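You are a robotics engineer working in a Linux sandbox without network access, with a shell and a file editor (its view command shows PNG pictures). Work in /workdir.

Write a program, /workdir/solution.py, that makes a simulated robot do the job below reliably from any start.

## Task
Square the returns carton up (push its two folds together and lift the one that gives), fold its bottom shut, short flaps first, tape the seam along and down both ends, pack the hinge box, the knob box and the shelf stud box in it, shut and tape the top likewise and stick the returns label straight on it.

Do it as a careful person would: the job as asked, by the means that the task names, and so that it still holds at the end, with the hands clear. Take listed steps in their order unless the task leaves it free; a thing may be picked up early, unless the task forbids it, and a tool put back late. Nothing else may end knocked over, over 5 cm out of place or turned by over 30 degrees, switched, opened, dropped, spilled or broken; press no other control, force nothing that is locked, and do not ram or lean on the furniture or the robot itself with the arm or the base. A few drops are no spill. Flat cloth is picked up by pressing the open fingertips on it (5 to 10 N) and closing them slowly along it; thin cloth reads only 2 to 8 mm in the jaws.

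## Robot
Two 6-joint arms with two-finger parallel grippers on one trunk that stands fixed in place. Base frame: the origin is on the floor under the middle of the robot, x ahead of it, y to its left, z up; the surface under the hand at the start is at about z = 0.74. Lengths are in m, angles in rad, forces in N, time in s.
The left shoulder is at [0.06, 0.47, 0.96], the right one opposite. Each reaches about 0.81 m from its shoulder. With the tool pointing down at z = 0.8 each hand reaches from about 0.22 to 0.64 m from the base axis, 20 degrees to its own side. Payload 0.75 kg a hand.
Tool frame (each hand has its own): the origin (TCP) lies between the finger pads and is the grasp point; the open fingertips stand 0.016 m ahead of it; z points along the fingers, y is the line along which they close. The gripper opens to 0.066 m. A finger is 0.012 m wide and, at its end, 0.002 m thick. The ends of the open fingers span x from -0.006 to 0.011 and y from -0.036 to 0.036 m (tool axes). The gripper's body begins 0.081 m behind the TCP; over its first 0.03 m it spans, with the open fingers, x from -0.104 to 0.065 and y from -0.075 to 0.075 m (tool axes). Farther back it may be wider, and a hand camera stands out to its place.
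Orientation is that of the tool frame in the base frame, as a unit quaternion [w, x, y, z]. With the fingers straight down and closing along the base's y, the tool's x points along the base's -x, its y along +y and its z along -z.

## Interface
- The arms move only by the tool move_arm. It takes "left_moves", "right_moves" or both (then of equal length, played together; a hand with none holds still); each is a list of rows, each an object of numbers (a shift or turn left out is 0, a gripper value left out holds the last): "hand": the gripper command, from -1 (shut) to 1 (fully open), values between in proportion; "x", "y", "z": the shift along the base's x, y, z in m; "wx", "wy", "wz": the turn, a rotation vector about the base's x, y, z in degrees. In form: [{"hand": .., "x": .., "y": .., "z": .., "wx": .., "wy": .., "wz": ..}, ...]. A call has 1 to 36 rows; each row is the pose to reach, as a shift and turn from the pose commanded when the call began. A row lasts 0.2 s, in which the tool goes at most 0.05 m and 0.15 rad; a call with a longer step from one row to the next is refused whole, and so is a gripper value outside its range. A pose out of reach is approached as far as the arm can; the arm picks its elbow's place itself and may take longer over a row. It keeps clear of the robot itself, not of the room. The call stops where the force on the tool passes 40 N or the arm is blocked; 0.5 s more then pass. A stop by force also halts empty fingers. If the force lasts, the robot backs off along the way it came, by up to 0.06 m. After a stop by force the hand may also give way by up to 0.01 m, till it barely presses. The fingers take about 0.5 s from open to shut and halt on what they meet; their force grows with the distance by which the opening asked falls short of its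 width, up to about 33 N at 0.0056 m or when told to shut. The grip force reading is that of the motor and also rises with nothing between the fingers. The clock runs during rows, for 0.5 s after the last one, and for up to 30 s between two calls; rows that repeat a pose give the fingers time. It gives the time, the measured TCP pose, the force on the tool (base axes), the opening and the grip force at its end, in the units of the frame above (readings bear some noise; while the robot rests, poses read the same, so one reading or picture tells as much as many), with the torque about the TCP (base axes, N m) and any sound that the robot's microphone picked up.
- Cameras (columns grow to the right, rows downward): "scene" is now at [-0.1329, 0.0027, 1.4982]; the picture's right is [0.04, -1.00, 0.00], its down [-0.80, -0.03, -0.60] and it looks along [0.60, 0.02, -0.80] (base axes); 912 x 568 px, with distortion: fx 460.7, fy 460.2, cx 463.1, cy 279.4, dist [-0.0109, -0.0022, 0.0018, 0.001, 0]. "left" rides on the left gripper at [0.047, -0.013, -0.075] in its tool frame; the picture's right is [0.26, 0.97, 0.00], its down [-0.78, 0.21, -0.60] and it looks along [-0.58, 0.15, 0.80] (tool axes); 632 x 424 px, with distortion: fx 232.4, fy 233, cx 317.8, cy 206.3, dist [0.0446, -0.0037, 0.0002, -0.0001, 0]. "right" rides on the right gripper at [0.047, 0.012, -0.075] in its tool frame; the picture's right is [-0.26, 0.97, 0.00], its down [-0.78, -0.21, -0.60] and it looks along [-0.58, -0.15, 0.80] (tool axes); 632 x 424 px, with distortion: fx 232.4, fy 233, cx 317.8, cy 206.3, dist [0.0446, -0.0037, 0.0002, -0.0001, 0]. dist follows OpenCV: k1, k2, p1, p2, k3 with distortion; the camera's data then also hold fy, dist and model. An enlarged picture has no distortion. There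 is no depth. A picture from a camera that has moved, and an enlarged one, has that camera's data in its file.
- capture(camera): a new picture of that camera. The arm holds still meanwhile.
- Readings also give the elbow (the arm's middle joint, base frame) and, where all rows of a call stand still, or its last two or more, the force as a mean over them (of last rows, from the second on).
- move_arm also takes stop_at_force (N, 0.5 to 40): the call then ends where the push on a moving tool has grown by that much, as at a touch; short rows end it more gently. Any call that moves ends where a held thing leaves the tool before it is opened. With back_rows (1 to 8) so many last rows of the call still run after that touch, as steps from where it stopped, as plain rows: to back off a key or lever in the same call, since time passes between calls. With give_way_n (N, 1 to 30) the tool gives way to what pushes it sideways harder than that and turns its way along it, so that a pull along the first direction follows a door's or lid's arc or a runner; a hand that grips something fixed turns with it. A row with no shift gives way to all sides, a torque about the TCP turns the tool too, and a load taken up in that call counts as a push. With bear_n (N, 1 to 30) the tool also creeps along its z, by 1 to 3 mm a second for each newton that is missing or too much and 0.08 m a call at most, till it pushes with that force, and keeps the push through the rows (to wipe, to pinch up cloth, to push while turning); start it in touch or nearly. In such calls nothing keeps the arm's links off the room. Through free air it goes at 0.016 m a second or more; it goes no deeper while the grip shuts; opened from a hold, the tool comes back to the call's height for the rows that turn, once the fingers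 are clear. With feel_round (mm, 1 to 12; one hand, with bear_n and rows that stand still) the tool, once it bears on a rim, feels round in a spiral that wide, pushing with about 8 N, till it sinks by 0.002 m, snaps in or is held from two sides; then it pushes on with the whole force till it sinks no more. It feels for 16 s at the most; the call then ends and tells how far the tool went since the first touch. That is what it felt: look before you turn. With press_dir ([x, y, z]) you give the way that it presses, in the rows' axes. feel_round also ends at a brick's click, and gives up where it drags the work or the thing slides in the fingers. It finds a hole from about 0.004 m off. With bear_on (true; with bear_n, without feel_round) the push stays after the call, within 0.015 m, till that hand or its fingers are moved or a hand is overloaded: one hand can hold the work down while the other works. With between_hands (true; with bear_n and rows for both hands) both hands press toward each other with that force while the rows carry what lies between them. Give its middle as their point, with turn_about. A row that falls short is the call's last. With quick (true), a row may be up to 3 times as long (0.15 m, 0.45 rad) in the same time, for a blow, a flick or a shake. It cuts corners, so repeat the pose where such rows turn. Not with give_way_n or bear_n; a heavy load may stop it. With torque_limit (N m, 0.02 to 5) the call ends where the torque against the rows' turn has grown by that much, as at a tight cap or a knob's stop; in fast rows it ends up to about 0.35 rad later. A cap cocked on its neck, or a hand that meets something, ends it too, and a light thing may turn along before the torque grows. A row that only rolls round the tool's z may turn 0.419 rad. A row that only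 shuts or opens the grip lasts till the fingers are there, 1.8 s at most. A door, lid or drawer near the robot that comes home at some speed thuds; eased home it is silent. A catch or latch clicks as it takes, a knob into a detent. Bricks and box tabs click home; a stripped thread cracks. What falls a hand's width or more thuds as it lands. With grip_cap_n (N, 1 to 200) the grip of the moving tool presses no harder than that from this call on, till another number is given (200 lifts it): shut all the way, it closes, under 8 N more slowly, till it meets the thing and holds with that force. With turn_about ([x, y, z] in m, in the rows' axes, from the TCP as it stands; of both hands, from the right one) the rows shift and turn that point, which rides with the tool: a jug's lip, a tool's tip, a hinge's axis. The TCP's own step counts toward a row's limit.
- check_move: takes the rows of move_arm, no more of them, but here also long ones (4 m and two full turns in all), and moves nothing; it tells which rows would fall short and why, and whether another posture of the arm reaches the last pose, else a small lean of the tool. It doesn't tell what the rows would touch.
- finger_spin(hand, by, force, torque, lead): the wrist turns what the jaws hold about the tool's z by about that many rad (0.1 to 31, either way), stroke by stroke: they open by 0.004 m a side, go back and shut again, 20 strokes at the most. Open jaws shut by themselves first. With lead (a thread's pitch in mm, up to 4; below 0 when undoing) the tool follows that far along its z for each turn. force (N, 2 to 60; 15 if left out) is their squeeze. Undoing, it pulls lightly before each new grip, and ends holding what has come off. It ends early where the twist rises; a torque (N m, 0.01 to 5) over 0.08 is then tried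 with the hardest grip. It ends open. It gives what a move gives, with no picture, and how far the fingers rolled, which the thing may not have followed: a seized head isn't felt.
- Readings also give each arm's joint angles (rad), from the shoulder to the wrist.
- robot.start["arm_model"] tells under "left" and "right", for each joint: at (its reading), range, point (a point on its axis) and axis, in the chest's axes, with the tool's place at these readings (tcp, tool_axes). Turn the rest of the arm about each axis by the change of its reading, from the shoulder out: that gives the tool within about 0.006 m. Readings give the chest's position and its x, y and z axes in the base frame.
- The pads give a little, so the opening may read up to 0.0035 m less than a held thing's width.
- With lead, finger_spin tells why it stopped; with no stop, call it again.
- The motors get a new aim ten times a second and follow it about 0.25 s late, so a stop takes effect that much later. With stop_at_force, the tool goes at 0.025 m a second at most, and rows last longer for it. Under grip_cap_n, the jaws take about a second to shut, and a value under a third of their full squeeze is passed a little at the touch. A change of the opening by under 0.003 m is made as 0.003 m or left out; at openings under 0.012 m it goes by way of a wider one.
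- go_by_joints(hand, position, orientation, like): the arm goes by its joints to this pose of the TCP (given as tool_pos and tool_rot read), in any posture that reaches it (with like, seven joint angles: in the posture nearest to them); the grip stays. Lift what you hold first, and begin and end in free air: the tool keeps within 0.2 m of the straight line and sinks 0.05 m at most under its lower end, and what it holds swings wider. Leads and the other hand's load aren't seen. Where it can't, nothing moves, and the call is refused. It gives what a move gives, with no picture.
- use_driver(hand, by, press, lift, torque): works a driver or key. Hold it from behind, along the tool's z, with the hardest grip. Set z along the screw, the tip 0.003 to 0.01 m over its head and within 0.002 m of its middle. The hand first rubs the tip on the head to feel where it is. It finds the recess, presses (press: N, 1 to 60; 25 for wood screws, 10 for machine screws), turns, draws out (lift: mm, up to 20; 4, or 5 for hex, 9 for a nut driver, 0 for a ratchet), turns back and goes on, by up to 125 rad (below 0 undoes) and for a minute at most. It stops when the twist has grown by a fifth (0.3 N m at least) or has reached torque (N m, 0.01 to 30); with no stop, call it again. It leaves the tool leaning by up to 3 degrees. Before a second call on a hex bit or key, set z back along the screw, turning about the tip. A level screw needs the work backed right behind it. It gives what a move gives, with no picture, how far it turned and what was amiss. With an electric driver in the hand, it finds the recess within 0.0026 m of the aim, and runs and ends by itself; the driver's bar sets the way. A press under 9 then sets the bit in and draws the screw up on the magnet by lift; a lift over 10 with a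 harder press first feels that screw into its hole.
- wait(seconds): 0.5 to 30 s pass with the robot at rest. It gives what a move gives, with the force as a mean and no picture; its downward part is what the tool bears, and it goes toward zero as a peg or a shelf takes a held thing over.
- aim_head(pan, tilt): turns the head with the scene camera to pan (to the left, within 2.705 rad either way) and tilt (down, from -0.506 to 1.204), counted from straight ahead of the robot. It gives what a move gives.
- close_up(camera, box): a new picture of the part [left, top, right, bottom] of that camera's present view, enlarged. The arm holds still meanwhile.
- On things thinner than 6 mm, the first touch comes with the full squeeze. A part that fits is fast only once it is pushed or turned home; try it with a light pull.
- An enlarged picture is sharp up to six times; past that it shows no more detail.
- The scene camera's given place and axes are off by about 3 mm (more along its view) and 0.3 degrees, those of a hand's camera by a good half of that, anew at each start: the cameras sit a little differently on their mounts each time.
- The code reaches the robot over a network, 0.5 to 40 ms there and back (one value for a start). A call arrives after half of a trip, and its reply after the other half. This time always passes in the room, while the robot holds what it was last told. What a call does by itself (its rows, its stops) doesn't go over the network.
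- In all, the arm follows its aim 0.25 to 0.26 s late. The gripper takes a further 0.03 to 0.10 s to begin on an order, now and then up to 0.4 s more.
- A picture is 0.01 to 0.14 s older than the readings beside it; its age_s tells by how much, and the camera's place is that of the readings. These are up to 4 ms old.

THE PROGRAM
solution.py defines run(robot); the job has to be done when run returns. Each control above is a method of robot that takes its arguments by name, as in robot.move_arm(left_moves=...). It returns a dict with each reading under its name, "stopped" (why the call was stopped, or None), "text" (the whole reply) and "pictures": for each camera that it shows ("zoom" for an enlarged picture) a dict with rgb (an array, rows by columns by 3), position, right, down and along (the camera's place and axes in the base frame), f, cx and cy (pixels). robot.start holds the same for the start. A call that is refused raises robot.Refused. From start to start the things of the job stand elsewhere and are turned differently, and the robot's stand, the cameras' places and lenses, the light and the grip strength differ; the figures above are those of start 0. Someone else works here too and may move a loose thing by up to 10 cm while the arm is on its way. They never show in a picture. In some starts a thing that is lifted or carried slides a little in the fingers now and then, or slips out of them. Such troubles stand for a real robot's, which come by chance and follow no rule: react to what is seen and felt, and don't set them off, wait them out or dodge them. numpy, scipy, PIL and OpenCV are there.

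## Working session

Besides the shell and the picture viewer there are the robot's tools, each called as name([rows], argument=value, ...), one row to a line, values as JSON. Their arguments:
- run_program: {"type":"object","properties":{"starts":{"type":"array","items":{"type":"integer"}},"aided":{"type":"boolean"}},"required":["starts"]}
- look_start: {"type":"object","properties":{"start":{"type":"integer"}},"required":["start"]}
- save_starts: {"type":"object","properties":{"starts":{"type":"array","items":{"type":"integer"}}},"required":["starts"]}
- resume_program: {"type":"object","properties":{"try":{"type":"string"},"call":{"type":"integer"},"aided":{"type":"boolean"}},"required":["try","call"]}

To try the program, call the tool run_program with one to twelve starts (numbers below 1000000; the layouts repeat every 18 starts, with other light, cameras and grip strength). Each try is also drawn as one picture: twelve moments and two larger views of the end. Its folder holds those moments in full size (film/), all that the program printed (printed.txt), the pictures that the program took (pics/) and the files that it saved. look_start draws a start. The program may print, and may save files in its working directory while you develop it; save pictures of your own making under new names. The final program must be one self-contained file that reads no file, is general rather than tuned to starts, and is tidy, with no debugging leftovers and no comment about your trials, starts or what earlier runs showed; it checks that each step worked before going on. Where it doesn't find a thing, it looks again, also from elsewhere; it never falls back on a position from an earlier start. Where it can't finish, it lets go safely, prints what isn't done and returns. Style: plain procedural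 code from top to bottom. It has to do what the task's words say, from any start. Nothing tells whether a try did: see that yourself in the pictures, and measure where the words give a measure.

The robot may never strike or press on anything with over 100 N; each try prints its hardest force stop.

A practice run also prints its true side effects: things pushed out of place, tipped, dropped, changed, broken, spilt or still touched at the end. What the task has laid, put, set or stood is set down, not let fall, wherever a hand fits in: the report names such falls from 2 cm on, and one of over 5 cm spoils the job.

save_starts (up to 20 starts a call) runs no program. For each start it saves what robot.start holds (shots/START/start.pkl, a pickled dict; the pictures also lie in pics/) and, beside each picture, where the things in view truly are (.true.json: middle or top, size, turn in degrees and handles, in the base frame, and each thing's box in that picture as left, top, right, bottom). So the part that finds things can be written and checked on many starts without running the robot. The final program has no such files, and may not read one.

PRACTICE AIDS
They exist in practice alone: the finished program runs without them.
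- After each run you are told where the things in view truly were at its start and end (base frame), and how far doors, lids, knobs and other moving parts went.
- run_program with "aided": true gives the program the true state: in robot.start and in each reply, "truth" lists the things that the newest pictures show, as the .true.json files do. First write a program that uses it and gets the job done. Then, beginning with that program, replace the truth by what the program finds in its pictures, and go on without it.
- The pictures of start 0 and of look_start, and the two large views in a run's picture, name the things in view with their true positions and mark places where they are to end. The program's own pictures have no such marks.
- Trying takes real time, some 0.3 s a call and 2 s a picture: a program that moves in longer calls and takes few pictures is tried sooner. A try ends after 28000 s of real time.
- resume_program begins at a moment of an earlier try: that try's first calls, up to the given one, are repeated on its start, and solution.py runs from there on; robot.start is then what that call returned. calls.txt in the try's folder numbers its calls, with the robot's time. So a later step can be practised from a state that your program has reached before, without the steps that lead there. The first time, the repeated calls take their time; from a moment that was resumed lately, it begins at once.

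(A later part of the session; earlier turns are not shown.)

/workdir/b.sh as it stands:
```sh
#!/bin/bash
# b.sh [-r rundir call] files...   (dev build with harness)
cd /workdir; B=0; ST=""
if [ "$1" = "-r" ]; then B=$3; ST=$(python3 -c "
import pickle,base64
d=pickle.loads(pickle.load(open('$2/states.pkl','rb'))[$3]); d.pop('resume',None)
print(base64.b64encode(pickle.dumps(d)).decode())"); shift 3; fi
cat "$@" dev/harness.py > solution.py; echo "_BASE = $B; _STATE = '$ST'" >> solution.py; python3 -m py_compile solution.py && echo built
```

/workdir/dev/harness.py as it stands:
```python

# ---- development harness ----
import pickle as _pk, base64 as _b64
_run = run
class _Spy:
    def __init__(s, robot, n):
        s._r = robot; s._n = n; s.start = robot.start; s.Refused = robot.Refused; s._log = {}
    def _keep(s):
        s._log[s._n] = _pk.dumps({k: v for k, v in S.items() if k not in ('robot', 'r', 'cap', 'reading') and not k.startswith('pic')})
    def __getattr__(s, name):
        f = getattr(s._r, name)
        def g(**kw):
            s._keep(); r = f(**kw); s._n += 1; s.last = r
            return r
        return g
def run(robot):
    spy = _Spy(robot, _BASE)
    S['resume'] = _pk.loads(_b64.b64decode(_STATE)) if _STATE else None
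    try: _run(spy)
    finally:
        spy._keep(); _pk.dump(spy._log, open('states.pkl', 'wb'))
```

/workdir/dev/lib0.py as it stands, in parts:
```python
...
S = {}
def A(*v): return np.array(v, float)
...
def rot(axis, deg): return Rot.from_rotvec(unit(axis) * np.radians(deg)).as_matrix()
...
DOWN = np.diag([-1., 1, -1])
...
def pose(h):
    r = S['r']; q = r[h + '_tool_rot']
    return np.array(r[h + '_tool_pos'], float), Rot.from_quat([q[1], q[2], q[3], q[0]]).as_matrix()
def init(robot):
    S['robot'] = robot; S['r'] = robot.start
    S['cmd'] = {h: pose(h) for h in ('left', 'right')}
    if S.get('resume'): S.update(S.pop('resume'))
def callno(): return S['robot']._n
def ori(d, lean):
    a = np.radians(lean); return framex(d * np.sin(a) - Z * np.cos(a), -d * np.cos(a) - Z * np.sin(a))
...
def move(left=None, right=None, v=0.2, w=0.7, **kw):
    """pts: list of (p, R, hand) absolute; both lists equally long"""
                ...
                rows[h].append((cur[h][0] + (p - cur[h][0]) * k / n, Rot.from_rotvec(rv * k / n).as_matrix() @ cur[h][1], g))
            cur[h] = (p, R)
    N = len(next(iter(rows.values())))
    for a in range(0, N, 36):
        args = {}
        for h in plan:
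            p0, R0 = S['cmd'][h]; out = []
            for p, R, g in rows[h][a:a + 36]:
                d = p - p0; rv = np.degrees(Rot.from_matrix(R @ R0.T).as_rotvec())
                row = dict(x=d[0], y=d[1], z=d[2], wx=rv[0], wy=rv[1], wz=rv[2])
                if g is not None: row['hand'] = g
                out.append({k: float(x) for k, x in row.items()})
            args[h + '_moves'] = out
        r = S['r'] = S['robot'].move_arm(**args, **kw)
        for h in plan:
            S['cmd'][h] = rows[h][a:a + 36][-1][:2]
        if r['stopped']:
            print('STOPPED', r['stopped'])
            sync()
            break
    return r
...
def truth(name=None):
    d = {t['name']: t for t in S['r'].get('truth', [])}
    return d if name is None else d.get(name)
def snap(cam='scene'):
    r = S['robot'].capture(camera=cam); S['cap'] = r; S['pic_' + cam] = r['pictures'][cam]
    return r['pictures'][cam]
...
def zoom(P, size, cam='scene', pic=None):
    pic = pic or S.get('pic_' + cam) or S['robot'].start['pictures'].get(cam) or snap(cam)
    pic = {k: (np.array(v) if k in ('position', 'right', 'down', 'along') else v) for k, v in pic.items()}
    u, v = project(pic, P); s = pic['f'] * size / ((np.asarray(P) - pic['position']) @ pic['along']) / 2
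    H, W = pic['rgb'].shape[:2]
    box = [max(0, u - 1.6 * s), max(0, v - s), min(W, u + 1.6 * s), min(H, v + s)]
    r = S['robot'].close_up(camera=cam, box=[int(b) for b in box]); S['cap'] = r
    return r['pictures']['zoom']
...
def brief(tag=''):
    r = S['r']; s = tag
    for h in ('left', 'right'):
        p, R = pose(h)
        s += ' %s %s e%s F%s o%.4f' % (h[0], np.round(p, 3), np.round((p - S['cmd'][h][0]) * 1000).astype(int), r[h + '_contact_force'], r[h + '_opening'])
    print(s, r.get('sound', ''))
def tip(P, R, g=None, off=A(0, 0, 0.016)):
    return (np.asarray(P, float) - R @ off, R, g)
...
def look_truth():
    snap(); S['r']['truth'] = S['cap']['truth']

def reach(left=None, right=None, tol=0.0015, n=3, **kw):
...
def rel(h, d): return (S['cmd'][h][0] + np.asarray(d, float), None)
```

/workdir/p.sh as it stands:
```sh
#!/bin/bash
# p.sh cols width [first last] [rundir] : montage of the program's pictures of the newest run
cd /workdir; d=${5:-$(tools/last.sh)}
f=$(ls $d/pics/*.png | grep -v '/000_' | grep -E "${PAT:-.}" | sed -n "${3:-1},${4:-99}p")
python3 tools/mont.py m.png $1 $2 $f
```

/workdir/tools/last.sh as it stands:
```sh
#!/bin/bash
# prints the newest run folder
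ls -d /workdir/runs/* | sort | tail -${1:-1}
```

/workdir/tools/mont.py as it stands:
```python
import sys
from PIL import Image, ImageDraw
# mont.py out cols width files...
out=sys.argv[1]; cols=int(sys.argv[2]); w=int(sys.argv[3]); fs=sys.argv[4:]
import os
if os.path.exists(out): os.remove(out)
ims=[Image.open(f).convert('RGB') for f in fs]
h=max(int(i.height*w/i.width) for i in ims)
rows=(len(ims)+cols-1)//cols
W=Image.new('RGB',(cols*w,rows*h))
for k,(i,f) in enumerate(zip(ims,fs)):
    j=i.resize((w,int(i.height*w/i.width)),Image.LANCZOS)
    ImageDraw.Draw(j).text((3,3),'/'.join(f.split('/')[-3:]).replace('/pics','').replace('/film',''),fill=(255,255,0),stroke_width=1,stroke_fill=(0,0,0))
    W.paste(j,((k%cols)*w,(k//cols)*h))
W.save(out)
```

View /workdir/m.png

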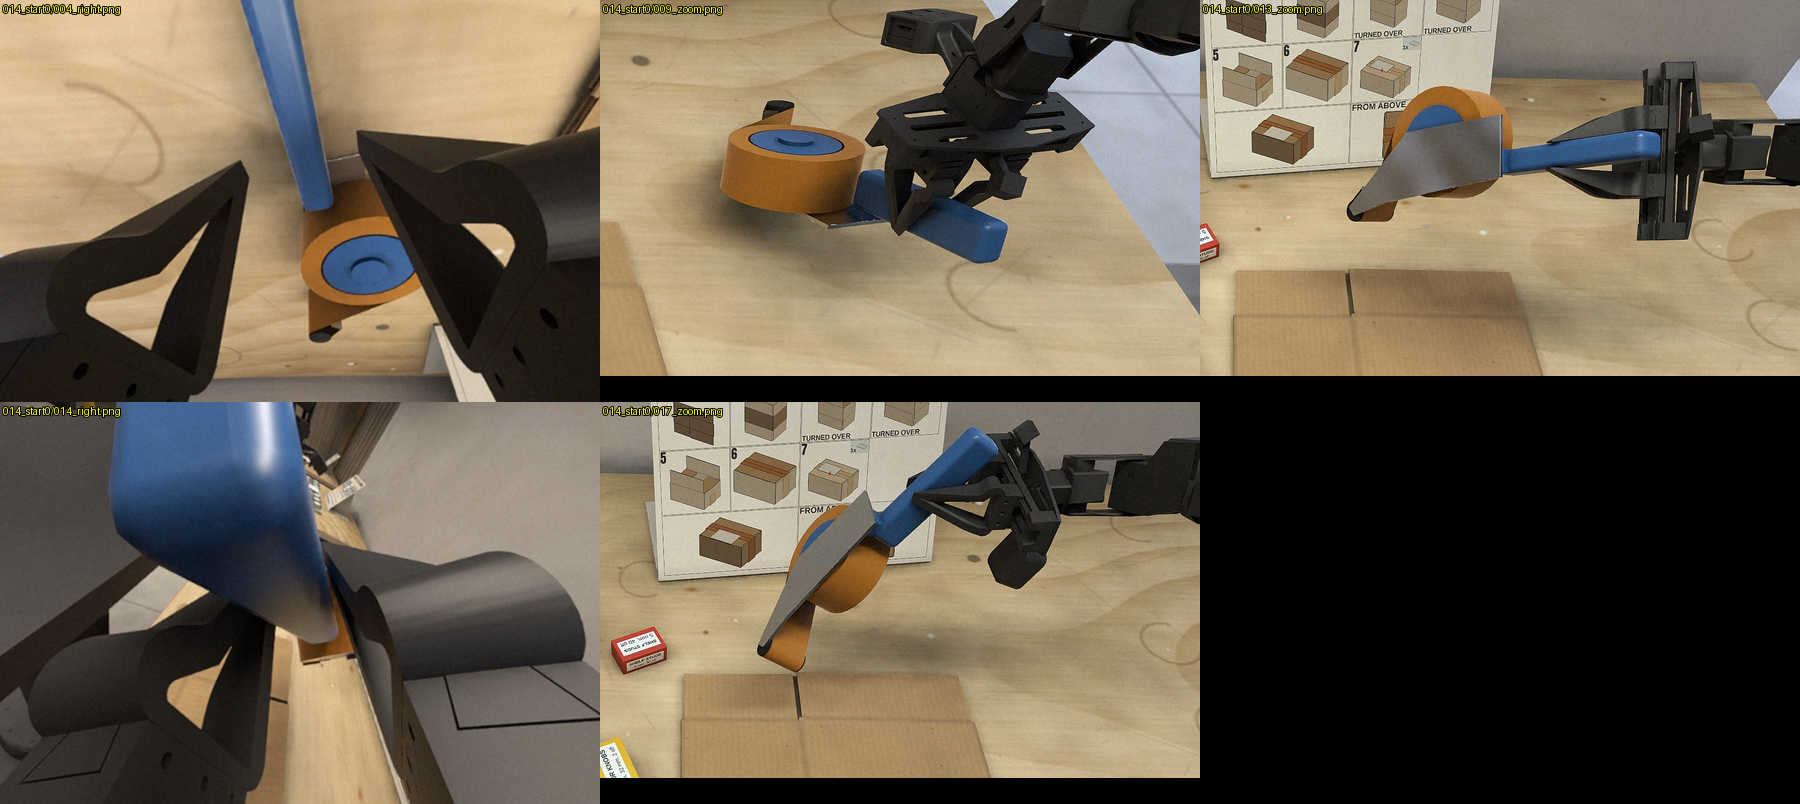

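```bash
cd /workdir && cat > dev/glib.py <<'E'
GA=-0.046
def gun(P,tilt,h=X,g=None):
    t=np.radians(tilt); a=h*np.cos(t)-Z*np.sin(t); b=h*np.sin(t)+Z*np.cos(t)
    return (np.asarray(P,float)+a*(GA-0.1415)+b*0.033, np.column_stack([-a,b,-np.cross(a,b)]), g)
def gt(tag=''):
    g=truth('blue tape gun'); p,R=pose('right')
    if g:
        d=np.array(g['centre'])-np.array(g['handles'][0])
        print(tag,'#%d'%callno(),'gun',g['centre'],g['yaw'],g['tilt'],'h',np.round(R.T@(np.array(g['handles'][0])-p)*1000),'d',np.round(R.T@d*1000),'rollerRead',np.round(p+R@A(GA-0.1415,-0.033,0),3), 'F',S['r']['right_contact_force'],S['r']['right_opening'],S['r'].get('sound',''))
    for n,t in truth().items():
        if 'tape' in n and 'gun' not in n: print(t)
E
cat > dev/g2.py <<'E'
def run(robot):
    init(robot)
    c=A(0.5,-0.542,0.769); Rg=rot(Z,10); P=c+Rg@A(GA,-0.0175,0); R=Rg@DOWN
    RL=ori(-Y,40)
    move(left=tip(A(0.4,-0.06,0.82),RL,0),right=(P+Z*0.15,R,0.4))
    reach(right=(P+Z*0.06,R)); look_truth(); gt()
    move(right=rel('right',-Z*0.06),left=tip(A(0.4,-0.06,0.735),RL),v=0.06); brief('down'); gt()
    move(right=[(None,None,-1)]*4); gt('grip')
    move(right=rel('right',Z*0.08),v=0.06); gt('up')
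    move(right=gun(A(0.5,-0.3,0.85),45),w=0.5); gt('45')
    zoom(A(0.45,-0.3,0.9),0.35)
    move(right=gun(A(0.48,-0.25,0.79),60),w=0.5); gt('60')
    for i in range(8):
        move(right=rel('right',-Z*0.006),v=0.03); gt('dn')
    zoom(A(0.48,-0.25,0.78),0.15)
    for i in range(5):
        move(right=rel('right',-X*0.025),v=0.04); gt('pull')
    zoom(A(0.43,-0.25,0.78),0.2); snap('left')
    print(S['r']['text'])
E
./b.sh dev/lib0.py dev/glib.py dev/g2.py
```

```text
built
```

run_program(starts=[0], aided=true)

```text
start 0: the program ran to its end; ended at 30 s after 28 calls; force stops 0; side effects: rt carton left is still touched; rt gun is still touched; picture: runs/015_start0/film.png
truly, at the start (base frame, m): returns carton middle [0.375, -0.132, 0.742], turned -90.0 degrees; hinge box middle [0.338, 0.208, 0.759], turned -56.0 degrees; returns carton inside top [0.331, -0.133, 0.818], turned -90.0 degrees; knob box middle [0.325, 0.058, 0.759], turned 24.0 degrees; shelf stud box middle [0.531, 0.038, 0.754], turned 117.0 degrees; returns label middle [0.523, 0.204, 0.815], turned -117.0 degrees; returns carton left wall middle [0.375, -0.097, 0.748], turned to 2.0 degrees (shut 90.0, open 0.0); returns carton left bottom flap middle [0.29, -0.098, 0.748], turned to 0.0 degrees (shut 90.0, open 0.0); returns carton front bottom flap middle [0.287, -0.133, 0.742], turned to 0.0 degrees (shut 90.0, open 0.0); label feeder middle [0.546, 0.193, 0.777], turned -117.0 degrees; returns carton left top flap middle [0.46, -0.097, 0.748], turned to 0.0 degrees (shut 90.0, open 0.0); returns carton front top flap middle [0.464, -0.132, 0.742], turned to 0.0 degrees (shut 90.0, open 0.0); returns carton back wall middle [0.376, -0.282, 0.751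], turned to 178.0 degrees (shut 90.0, open 0.0); returns carton back bottom flap middle [0.288, -0.283, 0.751], turned to 0.0 degrees (shut 90.0, open 0.0); returns carton back top flap middle [0.465, -0.282, 0.751], turned to 0.0 degrees (shut 90.0, open 0.0)
truly, at the end (base frame, m): returns carton middle [0.381, -0.142, 0.742], turned -91.0 degrees; hinge box middle [0.338, 0.208, 0.759], turned -56.0 degrees; returns carton inside top [0.336, -0.142, 0.818], turned -91.0 degrees; knob box middle [0.325, 0.058, 0.759], turned 24.0 degrees; shelf stud box middle [0.531, 0.038, 0.754], turned 117.0 degrees; returns label middle [0.523, 0.204, 0.815], turned -117.0 degrees; returns carton left wall middle [0.381, -0.107, 0.748], turned to 2.0 degrees (shut 90.0, open 0.0); blue tape gun middle [0.327, -0.225, 0.905], turned 43.0 degrees; returns carton left top flap middle [0.466, -0.108, 0.748], turned to 0.2 degrees (shut 90.0, open 0.0); returns carton front top flap middle [0.47, -0.143, 0.742], turned to 0.0 degrees (shut 90.0, open 0.0); returns carton left bottom flap middle [0.296, -0.106, 0.748], turned to 0.0 degrees (shut 90.0, open 0.0); returns carton front bottom flap middle [0.292, -0.141, 0.742], turned to 0.0 degrees (shut 90.0, open 0.0); returns carton back bottom flap middle [0.29, -0.291, 0.751], turned to 0.0 degrees (shut 90.0, open 0.0); returns carton back wall middle [0.379, -0.292, 0.751], turned to 178.0 degrees (shut 90.0, open 0.0); returns carton back top flap middle [0.468, -0.293, 0.751], turned to 0.5 degrees (shut 90.0, open 0.0); label feeder middle [0.546, 0.193, 0.777], turned -117.0 degrees
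truly, parts that move: returns carton left wall turns from 90 (shut) to 0 (open) degrees: 2 at the start, 2 to 2 on the way, 2 at the end; returns carton left bottom flap turns from 90 (shut) to 0 (open) degrees: 0 at the start, 0 to 0 on the way, 0 at the end; returns carton front bottom flap turns from 90 (shut) to 0 (open) degrees: 0 at the start, 0 to 0 on the way, 0 at the end; returns carton left top flap turns from 90 (shut) to 0 (open) degrees: 0 at the start, 0 to 0.2 on the way, 0.2 at the end; returns carton front top flap turns from 90 (shut) to 0 (open) degrees: 0 at the start, 0 to 0 on the way, 0 at the end; returns carton back wall turns from 90 (shut) to 0 (open) degrees: 178 at the start, 178 to 178 on the way, 178 at the end; returns carton back bottom flap turns from 90 (shut) to 0 (open) degrees: 0 at the start, 0 to 0 on the way, 0 at the end; returns carton back top flap turns from 90 (shut) to 0 (open) degrees: 0 at the start, 0 to 0.6 on the way, 0.5 at the end
 -2. -7.] d [-90.  15.  29.] rollerRead [ 0.468 -0.258  0.776] F [-3.1, -0.1, -2.8] 0.0216 
dn #15 gun [0.441, -0.231, 0.922] 32.0 103 h [51. -2. -7.] d [-90.  15.  29.] rollerRead [ 0.468 -0.258  0.769] F [-2.2, -0.3, -3.2] 0.0216 
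dn #16 gun [0.441, -0.231, 0.917] 32.0 103 h [51. -1. -7.] d [-89.  14.  29.] rollerRead [ 0.469 -0.258  0.764] F [-2.6, -0.3, -2.6] 0.0216 
dn #17 gun [0.443, -0.23, 0.912] 32.0 103 h [50. -2. -7.] d [-89.  16.  29.] rollerRead [ 0.471 -0.257  0.759] F [-2.4, -0.3, -0.4] 0.0216 
dn #18 gun [0.443, -0.23, 0.912] 32.0 104 h [51. -2. -7.] d [-89.  15.  29.] rollerRead [ 0.473 -0.255  0.758] F [-3.2, -0.6, 2.8] 0.0216 
dn #19 gun [0.446, -0.229, 0.911] 32.0 104 h [51. -2. -8.] d [-90.  16.  30.] rollerRead [ 0.478 -0.253  0.758] F [-2.7, -1.5, 6.3] 0.0216 
dn #20 gun [0.448, -0.228, 0.909] 33.0 106 h [51. -2. -7.] d [-89.  17.  31.] rollerRead [ 0.481 -0.252  0.756] F [-2.3, -1.7, 9.2] 0.0216 
pull #22 gun [0.429, -0.228, 0.906] 36.0 109 h [ 50.  -3. -11.] d [-87.  19.  35.] rollerRead [ 0.462 -0.253  0.751] F [3.0, -0.7, 3.6] 0.0218 
pull #23 gun [0.404, -0.227, 0.906] 39.0 111 h [ 49.  -3. -12.] d [-85.  19.  39.] rollerRead [ 0.437 -0.255  0.75 ] F [3.4, -0.5, 1.5] 0.0218 
pull #24 gun [0.377, -0.226, 0.905] 42.0 113 h [ 48.  -3. -14.] d [-83.  19.  40.] rollerRead [ 0.409 -0.255  0.748] F [3.3, -0.5, -1.4] 0.0218 
pull #25 gun [0.352, -0.225, 0.905] 43.0 113 h [ 48.  -2. -15.] d [-83.  19.  43.] rollerRead [ 0.383 -0.255  0.748] F [2.5, -0.8, -0.5] 0.0218 
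pull #26 gun [0.327, -0.225, 0.905] 43.0 113 h [ 49.  -1. -14.] d [-83.  18.  42.] rollerRead [ 0.358 -0.255  0.748] F [1.7, -0.4, -0.7] 0.0218 
t: 30.4
left_tool_pos: [0.4032, -0.0545, 0.7687]
left_tool_rot: [0.251, 0.66, 0.661, -0.256]
left_contact_force: [-3.2, 4.4, 14.7]
left_ft_torque: [-0.02, -0.17, 0.07]
left_opening: 0.0326
left_grip_force: 0.0
left_joint angles: [0.848, 0.932, 0.0, 1.255, 0.953, 0.583, -1.445]
left_elbow: [0.243, 0.263, 1.091]
right_tool_pos: [0.2941, -0.2509, 0.927]
right_tool_rot: [-0.343, 0.368, 0.608, 0.614]
right_contact_force: [1.7, -0.4, -0.7]
right_ft_torque: [0.19, -0.18, -0.02]
right_opening: 0.0218
right_grip_force: 33.3
right_joint angles: [0.086, 0.353, 0.0, 2.559, 1.684, 1.534, -0.288]
right_elbow: [0.2192, -0.4559, 1.221]
right joints allow a turn about the tool's z of: [3.316, -2.618]
chest position: [-0.0001, 0.0002, 0.9602]
chest axes: [[1.0, 0.0, 0.0003], [0.0, 1.0, -0.0001], [-0.0003, 0.0001, 1.0]]
head pan, tilt: [0.037, 0.925]
```

```bash
cd /workdir && ./p.sh 3 600 2; head -c 3000 $(tools/last.sh)/printed.txt
```

```text
 #6 gun [0.5, -0.542, 0.769] 10.0 0 h [45.  1. 58.] d [-93.  17.  -1.] rollerRead [ 0.646 -0.567  0.825] F [-3.1, 0.8, -0.5] 0.046 
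down l [ 0.402 -0.053  0.769] e[ 2 -3 22] F[-5.1, 9.0, 16.7] o0.0322 r [ 0.462 -0.568  0.773] e[-1  0  7] F[0.0, 0.0, 0.7] o0.0460 
 #7 gun [0.5, -0.542, 0.769] 10.0 0 h [52.  2.  3.] d [-93.  17.   1.] rollerRead [ 0.653 -0.568  0.775] F [0.0, 0.0, 0.7] 0.046 
grip #8 gun [0.5, -0.542, 0.769] 10.0 0 h [52.  2.  2.] d [-93.  17.   1.] rollerRead [ 0.653 -0.568  0.775] F [0.5, -0.6, 5.0] 0.0216 
up #9 gun [0.489, -0.54, 0.815] 10.0 19 h [ 48.   0. -10.] d [-89.  18.  28.] rollerRead [ 0.642 -0.566  0.827] F [0.6, 0.3, -6.9] 0.0218 
45 #10 gun [0.429, -0.281, 0.98] 24.0 101 h [50. -1. -8.] d [-89.  15.  29.] rollerRead [ 0.495 -0.307  0.84 ] F [3.5, -1.3, -6.4] 0.0216 
60 #12 gun [0.439, -0.231, 0.941] 32.0 103 h [51. -1. -7.] d [-89.  15.  29.] rollerRead [ 0.469 -0.258  0.789] F [-3.7, -0.5, -3.5] 0.0216 
dn #13 gun [0.441, -0.231, 0.935] 32.0 103 h [50. -2. -7.] d [-89.  16.  29.] rollerRead [ 0.469 -0.258  0.783] F [-2.7, 0.2, -3.1] 0.0216 
dn #14 gun [0.441, -0.231, 0.928] 32.0 103 h [51. -2. -7.] d [-90.  15.  29.] rollerRead [ 0.468 -0.258  0.776] F [-3.1, -0.1, -2.8] 0.0216 
dn #15 gun [0.441, -0.231, 0.922] 32.0 103 h [51. -2. -7.] d [-90.  15.  29.] rollerRead [ 0.468 -0.258  0.769] F [-2.2, -0.3, -3.2] 0.0216 
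dn #16 gun [0.441, -0.231, 0.917] 32.0 103 h [51. -1. -7.] d [-89.  14.  29.] rollerRead [ 0.469 -0.258  0.764] F [-2.6, -0.3, -2.6] 0.0216 
dn #17 gun [0.443, -0.23, 0.912] 32.0 103 h [50. -2. -7.] d [-89.  16.  29.] rollerRead [ 0.471 -0.257  0.759] F [-2.4, -0.3, -0.4] 0.0216 
dn #18 gun [0.443, -0.23, 0.912] 32.0 104 h [51. -2. -7.] d [-89.  15.  29.] rollerRead [ 0.473 -0.255  0.758] F [-3.2, -0.6, 2.8] 0.0216 
dn #19 gun [0.446, -0.229, 0.911] 32.0 104 h [51. -2. -8.] d [-90.  16.  30.] rollerRead [ 0.478 -0.253  0.758] F [-2.7, -1.5, 6.3] 0.0216 
dn #20 gun [0.448, -0.228, 0.909] 33.0 106 h [51. -2. -7.] d [-89.  17.  31.] rollerRead [ 0.481 -0.252  0.756] F [-2.3, -1.7, 9.2] 0.0216 
pull #22 gun [0.429, -0.228, 0.906] 36.0 109 h [ 50.  -3. -11.] d [-87.  19.  35.] rollerRead [ 0.462 -0.253  0.751] F [3.0, -0.7, 3.6] 0.0218 
pull #23 gun [0.404, -0.227, 0.906] 39.0 111 h [ 49.  -3. -12.] d [-85.  19.  39.] rollerRead [ 0.437 -0.255  0.75 ] F [3.4, -0.5, 1.5] 0.0218 
pull #24 gun [0.377, -0.226, 0.905] 42.0 113 h [ 48.  -3. -14.] d [-83.  19.  40.] rollerRead [ 0.409 -0.255  0.748] F [3.3, -0.5, -1.4] 0.0218 
pull #25 gun [0.352, -0.225, 0.905] 43.0 113 h [ 48.  -2. -15.] d [-83.  19.  43.] rollerRead [ 0.383 -0.255  0.748] F [2.5, -0.8, -0.5] 0.0218 
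pull #26 gun [0.327, -0.225, 0.905] 43.0 113 h [ 49.  -1. -14.] d [-83.  18.  42.] rollerRead [ 0.358 -0.255  0.748] F [1.7, -0.4, -0.7] 0.0218 
t: 30.4
left_tool_pos: [0.4032, -0.0545, 0.7687]
left_tool_rot: [0.251, 0.66, 0.661, -0.256]
left_contact_force: [-3.2, 4.4, 14.7]
left_ft_torque: [-0.02, -0.17, 0.07]
left_opening: 0.0326
left_grip_force: 
```

View /workdir/m.png

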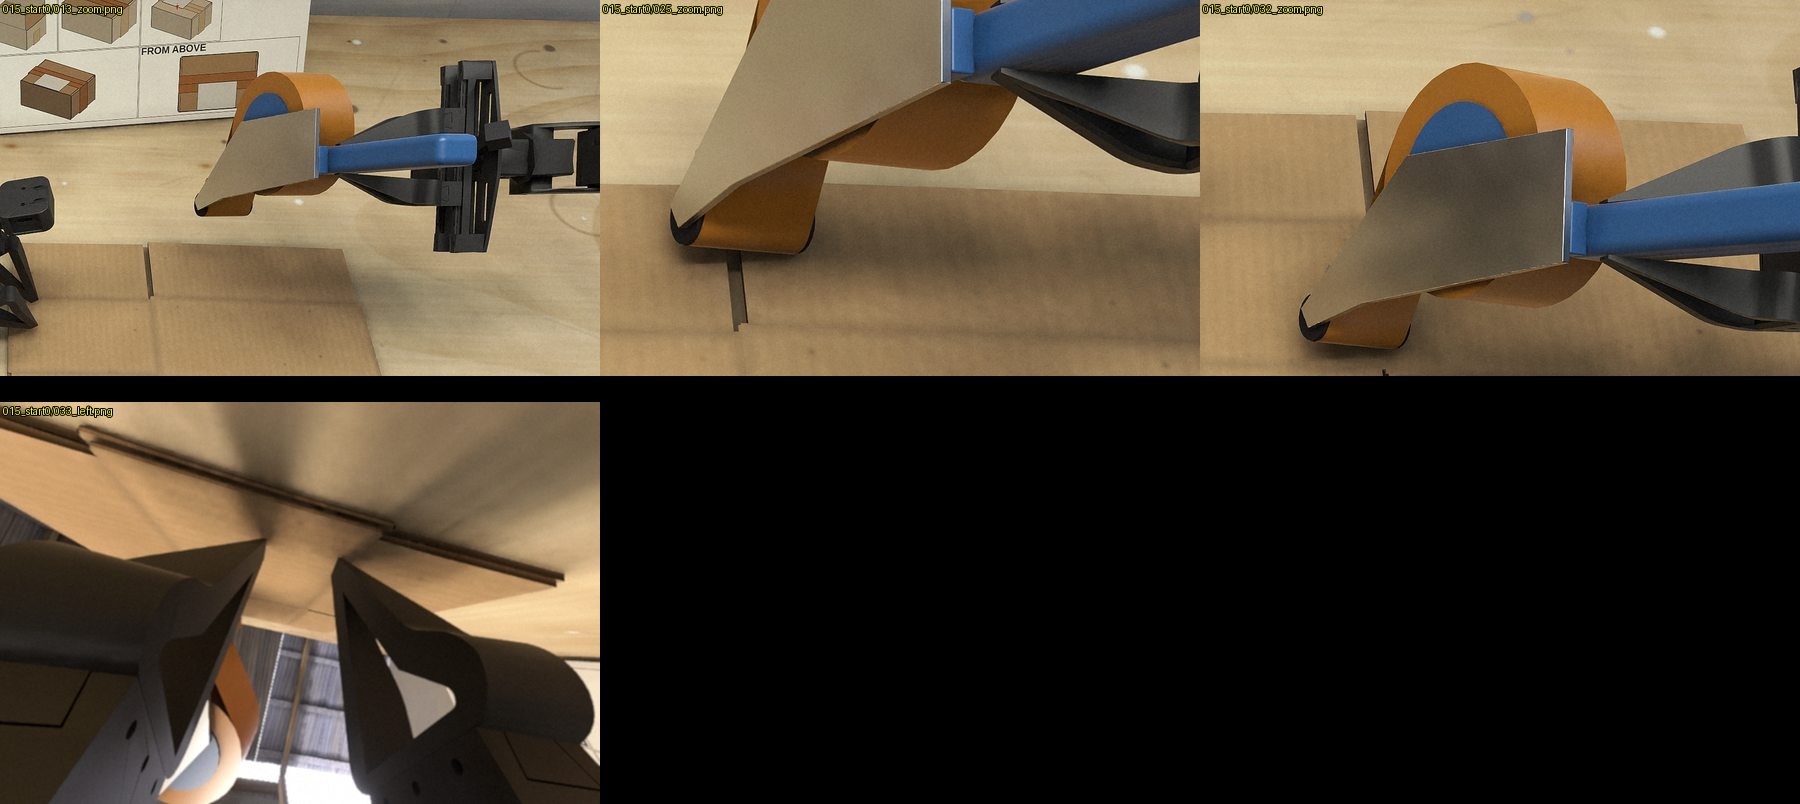

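```bash
cd /workdir && cat > dev/glib.py <<'E'
from scipy.optimize import least_squares
GA=-0.046
ROLLER=A(0.1415,-0.0505,0)
def gun_true():
    g=truth('blue tape gun'); c=np.array(g['centre']); d=c-np.array(g['handles'][0]); p,Rt=pose('right')
    R0=Rt@np.diag([-1.,1,-1])
    def f(v):
        R=Rot.from_rotvec(v).as_matrix()@R0
        return np.r_[(R@A(0.093,0.0175,0)-d)/0.0007,(np.degrees(np.arccos(R[2,2]))-g['tilt'])/0.4,((np.degrees(np.arctan2(R[1,0],R[0,0]))-g['yaw']+180)%360-180)/0.4*np.hypot(R[0,0],R[1,0]),v*2]
    R=Rot.from_rotvec(least_squares(f,A(.01,.01,.01)).x).as_matrix()@R0
    return c+R@ROLLER,R
def learn_grip():
    P,R=gun_true(); p,Rt=pose('right'); S['grip']=(Rt.T@(P-p),Rt.T@R)
def gun_rot(tilt,h=X):
    t=np.radians(tilt); a=h*np.cos(t)-Z*np.sin(t); b=h*np.sin(t)+Z*np.cos(t)
    return np.column_stack([a,b,np.cross(a,b)])
def gun_at(P,R,g=None):
    o,Rg=S['grip']; Rt=R@Rg.T
    return (np.asarray(P,float)-Rt@o,Rt,g)
def gun(P,tilt,h=X,g=None): return gun_at(P,gun_rot(tilt,h),g)
def gt(tag=''):
    if truth('blue tape gun'):
        p,Rt=pose('right'); P,R=gun_true()
        print(tag,'#%d'%callno(),'roller',np.round(P,3),'tilt %.0f side %.0f head %.0f'%(np.degrees(np.arctan2(-R[2,0],R[2,1])),np.degrees(np.arcsin(R[2,2])),np.degrees(np.arctan2(R[0,2],-R[1,2]))),'slip',np.round(np.degrees(Rot.from_matrix(Rt.T@R@DOWN).as_rotvec())), 'F',S['r']['right_contact_force'],S['r']['right_opening'],S['r'].get('sound',''))
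    for n,t in truth().items():
        if 'tape' in n and 'gun' not in n: print(t)
def pick_gun():
    g=truth('blue tape gun'); c=np.array(g['centre']); Rg=rot(Z,g['yaw']); P=c+Rg@A(GA,-0.0175,0); R=Rg@DOWN
    reach(right=(P+Z*0.05,R,0.4)); move(right=rel('right',-Z*0.054),v=0.06)
    move(right=[(None,None,-1)]*4); gt('grip'); learn_grip()
    Q=A(0,-0.010,-0.029); Q0=c+Rg@(ROLLER+Q); R1=gun_rot(40,Rg@X); rv=Rot.from_matrix(R1@Rg.T).as_rotvec(); pts=[]
    for s in np.linspace(0.1,0.7,7):
        R=Rot.from_rotvec(rv*s).as_matrix()@Rg; pts.append(gun_at(Q0-R@Q+Z*0.004,R))
    move(right=pts,w=0.4); gt('rolled')
    move(right=gun_at(Q0+Z*0.12,R1),w=0.4); gt('up')
E
cat > dev/g2.py <<'E'
def run(robot):
    init(robot)
    RL=ori(-Y,40)
    move(left=tip(A(0.4,-0.08,0.82),RL,0),right=(A(0.46,-0.56,0.92),DOWN,0.4))
    move(left=tip(A(0.4,-0.08,0.745),RL),v=0.06)
    snap('right'); S['r']['truth']=S['cap']['truth']
    pick_gun()
    move(right=gun(A(0.48,-0.27,0.8),60),w=0.5); gt('60'); learn_grip()
    reach(right=gun(A(0.48,-0.27,0.78),60),w=0.5); gt('60')
    for i in range(6):
        move(right=rel('right',-Z*0.006),v=0.03); gt('dn')
    zoom(A(0.48,-0.27,0.78),0.15)
    for i in range(5):
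        move(right=rel('right',-X*0.025),v=0.04); gt('pull')
    zoom(A(0.43,-0.27,0.78),0.2)
    move(right=rel('right',Z*0.05),v=0.04); gt('lift')
    zoom(A(0.43,-0.27,0.78),0.2)
E
./b.sh dev/lib0.py dev/glib.py dev/g2.py
```

```text
built
```

run_program(starts=[0], aided=true)

```text
start 0: the program ran to its end; ended at 35 s after 29 calls; force stops 0; side effects: rt carton left is still touched; rt gun is still touched; picture: runs/016_start0/film.png
truly, at the start (base frame, m): returns carton middle [0.375, -0.132, 0.742], turned -90.0 degrees; hinge box middle [0.338, 0.208, 0.759], turned -56.0 degrees; returns carton inside top [0.331, -0.133, 0.818], turned -90.0 degrees; knob box middle [0.325, 0.058, 0.759], turned 24.0 degrees; shelf stud box middle [0.531, 0.038, 0.754], turned 117.0 degrees; returns label middle [0.523, 0.204, 0.815], turned -117.0 degrees; returns carton left wall middle [0.375, -0.097, 0.748], turned to 2.0 degrees (shut 90.0, open 0.0); returns carton left bottom flap middle [0.29, -0.098, 0.748], turned to 0.0 degrees (shut 90.0, open 0.0); returns carton front bottom flap middle [0.287, -0.133, 0.742], turned to 0.0 degrees (shut 90.0, open 0.0); label feeder middle [0.546, 0.193, 0.777], turned -117.0 degrees; returns carton left top flap middle [0.46, -0.097, 0.748], turned to 0.0 degrees (shut 90.0, open 0.0); returns carton front top flap middle [0.464, -0.132, 0.742], turned to 0.0 degrees (shut 90.0, open 0.0); returns carton back wall middle [0.376, -0.282, 0.751], turned to 178.0 degrees (shut 90.0, open 0.0); returns carton back bottom flap middle [0.288, -0.283, 0.751], turned to 0.0 degrees (shut 90.0, open 0.0); returns carton back top flap middle [0.465, -0.282, 0.751], turned to 0.0 degrees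 (shut 90.0, open 0.0)
truly, at the end (base frame, m): returns carton middle [0.336, -0.101, 0.742], turned -130.0 degrees; hinge box middle [0.338, 0.208, 0.759], turned -56.0 degrees; returns carton inside top [0.302, -0.072, 0.819], turned -130.0 degrees; knob box middle [0.347, 0.089, 0.759], turned 26.0 degrees; shelf stud box middle [0.531, 0.038, 0.754], turned 117.0 degrees; returns label middle [0.523, 0.204, 0.815], turned -117.0 degrees; returns carton left wall middle [0.359, -0.074, 0.748], turned to 2.0 degrees (shut 90.0, open 0.0); returns carton left top flap middle [0.424, -0.128, 0.748], turned to 0.0 degrees (shut 90.0, open 0.0); blue tape gun middle [0.328, -0.274, 0.915], turned -14.0 degrees; returns carton front top flap middle [0.405, -0.158, 0.742], turned to 0.0 degrees (shut 90.0, open 0.0); returns carton left bottom flap middle [0.294, -0.02, 0.748], turned to -0.4 degrees (shut 90.0, open 0.0); returns carton front bottom flap middle [0.268, -0.044, 0.742], turned to 0.0 degrees (shut 90.0, open 0.0); returns carton back top flap middle [0.309, -0.273, 0.751], turned to 0.5 degrees (shut 90.0, open 0.0); returns carton back wall middle [0.24, -0.216, 0.751], turned to 178.0 degrees (shut 90.0, open 0.0); returns carton back bottom flap middle [0.172, -0.159, 0.751], turned to 0.0 degrees (shut 90.0, open 0.0); label feeder middle [0.546, 0.193, 0.777], turned -117.0 degrees
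truly, parts that move: returns carton left wall turns from 90 (shut) to 0 (open) degrees: 2 at the start, 2 to 2 on the way, 2 at the end; returns carton left bottom flap turns from 90 (shut) to 0 (open) degrees: 0 at the start, -0.4 to 0 on the way, -0.4 at the end; returns carton front bottom flap turns from 90 (shut) to 0 (open) degrees: 0 at the start, 0 to 0 on the way, 0 at the end; returns carton left top flap turns from 90 (shut) to 0 (open) degrees: 0 at the start, 0 to 0 on the way, 0 at the end; returns carton front top flap turns from 90 (shut) to 0 (open) degrees: 0 at the start, 0 to 0 on the way, 0 at the end; returns carton back wall turns from 90 (shut) to 0 (open) degrees: 178 at the start, 178 to 178 on the way, 178 at the end; returns carton back bottom flap turns from 90 (shut) to 0 (open) degrees: 0 at the start, 0 to 0 on the way, 0 at the end; returns carton back top flap turns from 90 (shut) to 0 (open) degrees: 0 at the start, 0 to 0.5 on the way, 0.5 at the end
grip #7 roller [ 0.648 -0.567  0.769] tilt -142 side 90 head -132 slip [-0.  0. -0.] F [-0.7, -0.1, 1.4] 0.0216 
rolled #8 roller [ 0.654 -0.591  0.757] tilt 36 side 27 head 20 slip [3. 2. 2.] F [-5.6, 2.7, 0.5] 0.0216 
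up #9 roller [ 0.644 -0.588  0.777] tilt 40 side 18 head 18 slip [3. 1. 2.] F [-4.9, 2.7, -3.3] 0.0216 
60 #10 roller [ 0.504 -0.326  0.758] tilt 50 side 25 head 4 slip [  3. -11.  -1.] F [5.5, -0.4, 4.4] 0.0218 
60 #14 roller [ 0.501 -0.25   0.758] tilt 54 side -6 head 0 slip [ 1. -5. -9.] F [4.1, -0.8, -5.7] 0.0244 
dn #15 roller [ 0.503 -0.25   0.758] tilt 53 side -6 head -0 slip [  0.  -5. -10.] F [1.7, -0.9, -2.0] 0.024 
dn #16 roller [ 0.502 -0.25   0.754] tilt 54 side -6 head -0 slip [ 0. -5. -9.] F [0.8, -0.9, -1.1] 0.0238 
dn #17 roller [ 0.504 -0.25   0.753] tilt 53 side -6 head -0 slip [ 1. -5. -9.] F [-1.6, -0.7, 4.2] 0.0238 
dn #18 roller [ 0.503 -0.25   0.753] tilt 52 side -5 head 0 slip [ 2. -6. -9.] F [-2.6, 0.4, 8.7] 0.0238 
dn #19 roller [ 0.508 -0.251  0.753] tilt 51 side -4 head 1 slip [ 3. -7. -9.] F [-3.3, 0.5, 13.1] 0.024 
dn #20 roller [ 0.517 -0.251  0.754] tilt 48 side -5 head -0 slip [  2.  -7. -11.] F [-3.1, -1.6, 13.9] 0.0246 
pull #22 roller [ 0.508 -0.247  0.755] tilt 45 side -7 head 0 slip [  1.  -5. -14.] F [3.2, -0.1, 6.9] 0.0256 
pull #23 roller [ 0.489 -0.248  0.754] tilt 44 side -8 head -1 slip [  0.  -4. -15.] F [6.3, 0.1, 2.6] 0.026 
pull #24 roller [ 0.467 -0.251  0.754] tilt 43 side -8 head -2 slip [ -0.  -4. -16.] F [6.6, -0.1, 1.6] 0.026 
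pull #25 roller [ 0.443 -0.252  0.754] tilt 43 side -8 head -2 slip [ -0.  -4. -16.] F [6.2, -0.9, 1.3] 0.0262 
pull #26 roller [ 0.417 -0.253  0.753] tilt 44 side -8 head -2 slip [ -0.  -4. -15.] F [7.3, -1.3, 0.7] 0.0262 
lift #28 roller [ 0.345 -0.29   0.767] tilt 64 side 6 head -1 slip [  4. -16.   1.] F [1.4, 0.3, -6.7] 0.0218
```

```bash
cd /workdir && ./p.sh 3 600 2; head -8 $(tools/last.sh)/printed.txt
```

```text
grip #7 roller [ 0.648 -0.567  0.769] tilt -142 side 90 head -132 slip [-0.  0. -0.] F [-0.7, -0.1, 1.4] 0.0216 
rolled #8 roller [ 0.654 -0.591  0.757] tilt 36 side 27 head 20 slip [3. 2. 2.] F [-5.6, 2.7, 0.5] 0.0216 
up #9 roller [ 0.644 -0.588  0.777] tilt 40 side 18 head 18 slip [3. 1. 2.] F [-4.9, 2.7, -3.3] 0.0216 
60 #10 roller [ 0.504 -0.326  0.758] tilt 50 side 25 head 4 slip [  3. -11.  -1.] F [5.5, -0.4, 4.4] 0.0218 
60 #14 roller [ 0.501 -0.25   0.758] tilt 54 side -6 head 0 slip [ 1. -5. -9.] F [4.1, -0.8, -5.7] 0.0244 
dn #15 roller [ 0.503 -0.25   0.758] tilt 53 side -6 head -0 slip [  0.  -5. -10.] F [1.7, -0.9, -2.0] 0.024 
dn #16 roller [ 0.502 -0.25   0.754] tilt 54 side -6 head -0 slip [ 0. -5. -9.] F [0.8, -0.9, -1.1] 0.0238 
dn #17 roller [ 0.504 -0.25   0.753] tilt 53 side -6 head -0 slip [ 1. -5. -9.] F [-1.6, -0.7, 4.2] 0.0238 
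```

View /workdir/m.png

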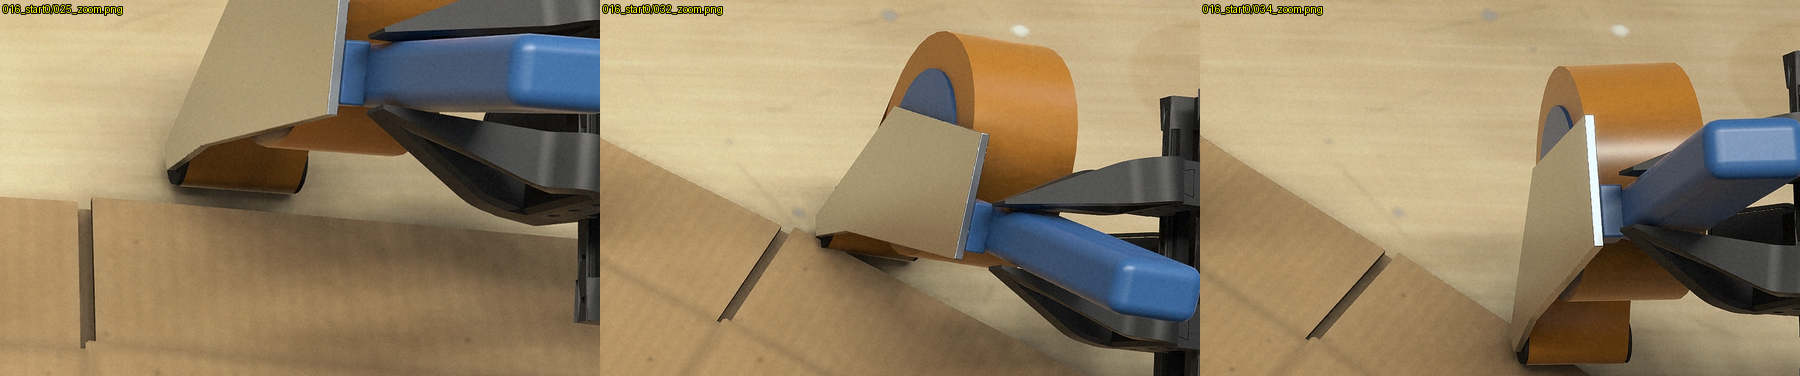

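```bash
cd /workdir && python3 - <<'E'
import pickle,json
s=pickle.load(open('shots/0/start.pkl','rb'))
print(s.keys())
for h in ('left','right'):
    m=s['arm_model'][h]
    print(h,json.dumps(m,default=lambda o:o.tolist()))
E
```

```text
dict_keys(['stopped', 'text', 't', 'left_tool_pos', 'left_tool_rot', 'left_contact_force', 'left_ft_torque', 'left_opening', 'left_grip_force', 'left_joint angles', 'left_elbow', 'right_tool_pos', 'right_tool_rot', 'right_contact_force', 'right_ft_torque', 'right_opening', 'right_grip_force', 'right_joint angles', 'right_elbow', 'chest position', 'chest axes', 'head pan, tilt', 'pictures', 'arm_model'])
left {"at": [0.7299, 0.22899, 0.0, 1.51582, 0.00332, 1.41738, 0.7271], "range": [[-3.05433, 3.05433], [-1.81514, 1.22173], [0.0, 0.0], [0.03491, 3.10669], [-3.05433, 3.05433], [-1.8326, 2.19911], [-3.05433, 3.05433]], "point": [[0.06, 0.47, -0.048], [0.06, 0.47, 0.0], [0.06, 0.47, 0.0], [0.154, 0.3859, 0.2786], [0.3008, 0.2546, 0.244], [0.3742, 0.1889, 0.2267], [0.3723, 0.1901, 0.122]], "axis": [[0.0, 0.0, -1.0], [0.6668, 0.7453, 0.0], [0.0, 0.0, 0.0], [0.6668, 0.7453, 0.0], [-0.734, 0.6567, 0.1732], [0.6663, 0.7457, -0.0033], [0.0176, -0.0113, 0.9998]], "slides": [false, false, false, false, false, false, false], "tcp": [0.3707, 0.1912, 0.027], "tool_axes": [[-0.9999, 0.0014, 0.0168], [0.0016, 0.9999, 0.0113], [-0.0168, 0.0113, -0.9998]]}
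right {"at": [0.91717, 0.34121, 0.0, 1.31423, 0.00175, 1.50936, 0.91071], "range": [[-3.05433, 3.05433], [-1.81514, 1.22173], [0.0, 0.0], [0.03491, 3.10669], [-3.05433, 3.05433], [-1.8326, 2.19911], [-3.05433, 3.05433]], "point": [[0.06, -0.47, -0.0481], [0.06, -0.47, 0.0], [0.06, -0.47, 0.0], [0.1552, -0.3458, 0.2628], [0.2763, -0.1875, 0.2459], [0.3369, -0.1084, 0.2374], [0.3353, -0.1103, 0.1327]], "axis": [[0.0, 0.0, 1.0], [-0.7939, 0.6081, 0.0], [0.0, 0.0, 0.0], [-0.7939, 0.6081, 0.0], [0.6059, 0.791, -0.0846], [-0.7938, 0.6082, 0.0018], [-0.0156, -0.0174, -0.9997]], "slides": [false, false, false, false, false, false, false], "tcp": [0.3339, -0.1119, 0.0377], "tool_axes": [[-0.9999, -0.0053, 0.0149], [-0.0056, 0.9998, -0.0173], [-0.0148, -0.0174, -0.9997]]}
```

```bash
cd /workdir && cat > dev/kin.py <<'E'
SIDE = {'left': -1, 'right': 1}
def shoulder(h): return A(0.06, -0.47 * SIDE[h], 0.96)
def _rz(a): return np.array([[np.cos(a), -np.sin(a), 0], [np.sin(a), np.cos(a), 0], [0, 0, 1]])
def _ry(a): return np.array([[np.cos(a), 0, np.sin(a)], [0, 1, 0], [-np.sin(a), 0, np.cos(a)]])
def ik(h, p, R, near=None):
    """joint angles and wrist distance"""
    s = SIDE[h]; w = np.asarray(p) - 0.2 * R[:, 2] - shoulder(h); d = np.linalg.norm(w); dd = min(d, 0.6055)
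    az = np.arctan2(w[1], w[0]); down = np.arctan2(np.hypot(w[0], w[1]), w[2])
    up = down - np.arccos((0.3059 ** 2 + dd * dd - 0.09) / (2 * 0.3059 * dd))
    fore = down + np.arccos((0.09 + dd * dd - 0.3059 ** 2) / (2 * 0.3 * dd))
    M = (_rz(az) @ _ry(fore)).T @ R
    b = np.arccos(np.clip(M[2, 2], -1, 1)); a = np.arctan2(M[1, 2], M[0, 2]); c = np.arctan2(M[2, 1], -M[2, 0])
    wrap = lambda x: (x + np.pi) % (2 * np.pi) - np.pi
    sols = [A(s * az, up - 0.1974, 0, fore - up + 0.1974, s * a, b, s * c), A(s * az, up - 0.1974, 0, fore - up + 0.1974, s * wrap(a + np.pi), -b, s * wrap(c + np.pi))]
    q = sols[0] if near is None else min(sols, key=lambda q: np.abs(q - near).sum())
    return q, d
E
python3 - <<'E'
exec(open('/workdir/dev/lib0.py').read()); exec(open('/workdir/dev/kin.py').read())
import pickle
S['r']=pickle.load(open('/workdir/shots/0/start.pkl','rb'))
for h in ('left','right'): print(ik(h,*pose(h)),S['r'][h+'_joint angles'])
print(ik('left',A(0.4032, -0.0545, 0.7687),Rot.from_quat([0.66, 0.661, -0.256,0.251]).as_matrix()))
print(ik('right',A(0.2941, -0.2509, 0.927),Rot.from_quat([0.368, 0.608, 0.614,-0.343]).as_matrix()))
E
cat runs/016_start0/calls.txt | head -12
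```

```text
(array([0.729 , 0.2273, 0.    , 1.5169, 0.0046, 1.4175, 0.7263]), np.float64(0.4787547973596385)) [0.73, 0.229, 0.0, 1.517, 0.003, 1.417, 0.728]
(array([0.9171, 0.3409, 0.    , 1.3136, 0.0017, 1.5111, 0.9109]), np.float64(0.5139703987975287)) [0.918, 0.34, 0.0, 1.314, 0.002, 1.51, 0.911]
(array([ 0.8483,  0.9302,  0.    ,  1.2588,  0.9537,  0.5801, -1.4451]), np.float64(0.5225738971540101))
(array([ 0.0845,  0.3504,  0.    ,  2.5604,  1.6846,  1.5334, -0.2878]), np.float64(0.23003399783158635))
1 3.2 s move_arm
2 5.1 s move_arm
3 5.1 s capture
4 6.3 s move_arm
5 7.0 s move_arm
6 8.6 s move_arm
7 10.1 s move_arm
8 14.8 s move_arm
9 16.0 s move_arm
10 18.3 s move_arm
11 19.4 s move_arm
12 20.6 s move_arm
```

```bash
cd /workdir && python3 - <<'E'
s=open('dev/lib0.py').read()
s=s.replace("""                d = p - p0; rv""","""                q, far = ik(h, p, R)
                if far > 0.602 or q[1] > 1.21 or q[5] > 2.19: print('LIMIT', h, np.round(p, 3), np.round(q, 2), round(far, 3))
                d = p - p0; rv""")
s=s.replace("""        if r['stopped']:
""","""        if 'short' in r['text'] or 'reach' in r['text']: print('TEXT', r['text'][:300].split('left_tool_pos')[0])
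        if r['stopped']:
""")
open('dev/lib0.py','w').write(s+open('dev/kin.py').read())
s=open('dev/glib.py').read()
s=s.replace("R1=gun_rot(40,Rg@X)","R1=gun_rot(40,rot(Z,-30)@X)").replace("Q0+Z*0.12,R1","Q0+A(-0.05,0.03,0.1),R1")
open('dev/glib.py','w').write(s)
E
sed -i 's/0.48,-0.27,0.8),60/0.47,-0.27,0.83),70/; s/0.48,-0.27,0.78),60/0.47,-0.27,0.78),70/; s/range(6)/range(5)/' dev/g2.py
./b.sh dev/lib0.py dev/glib.py dev/g2.py
```

```text
built
```

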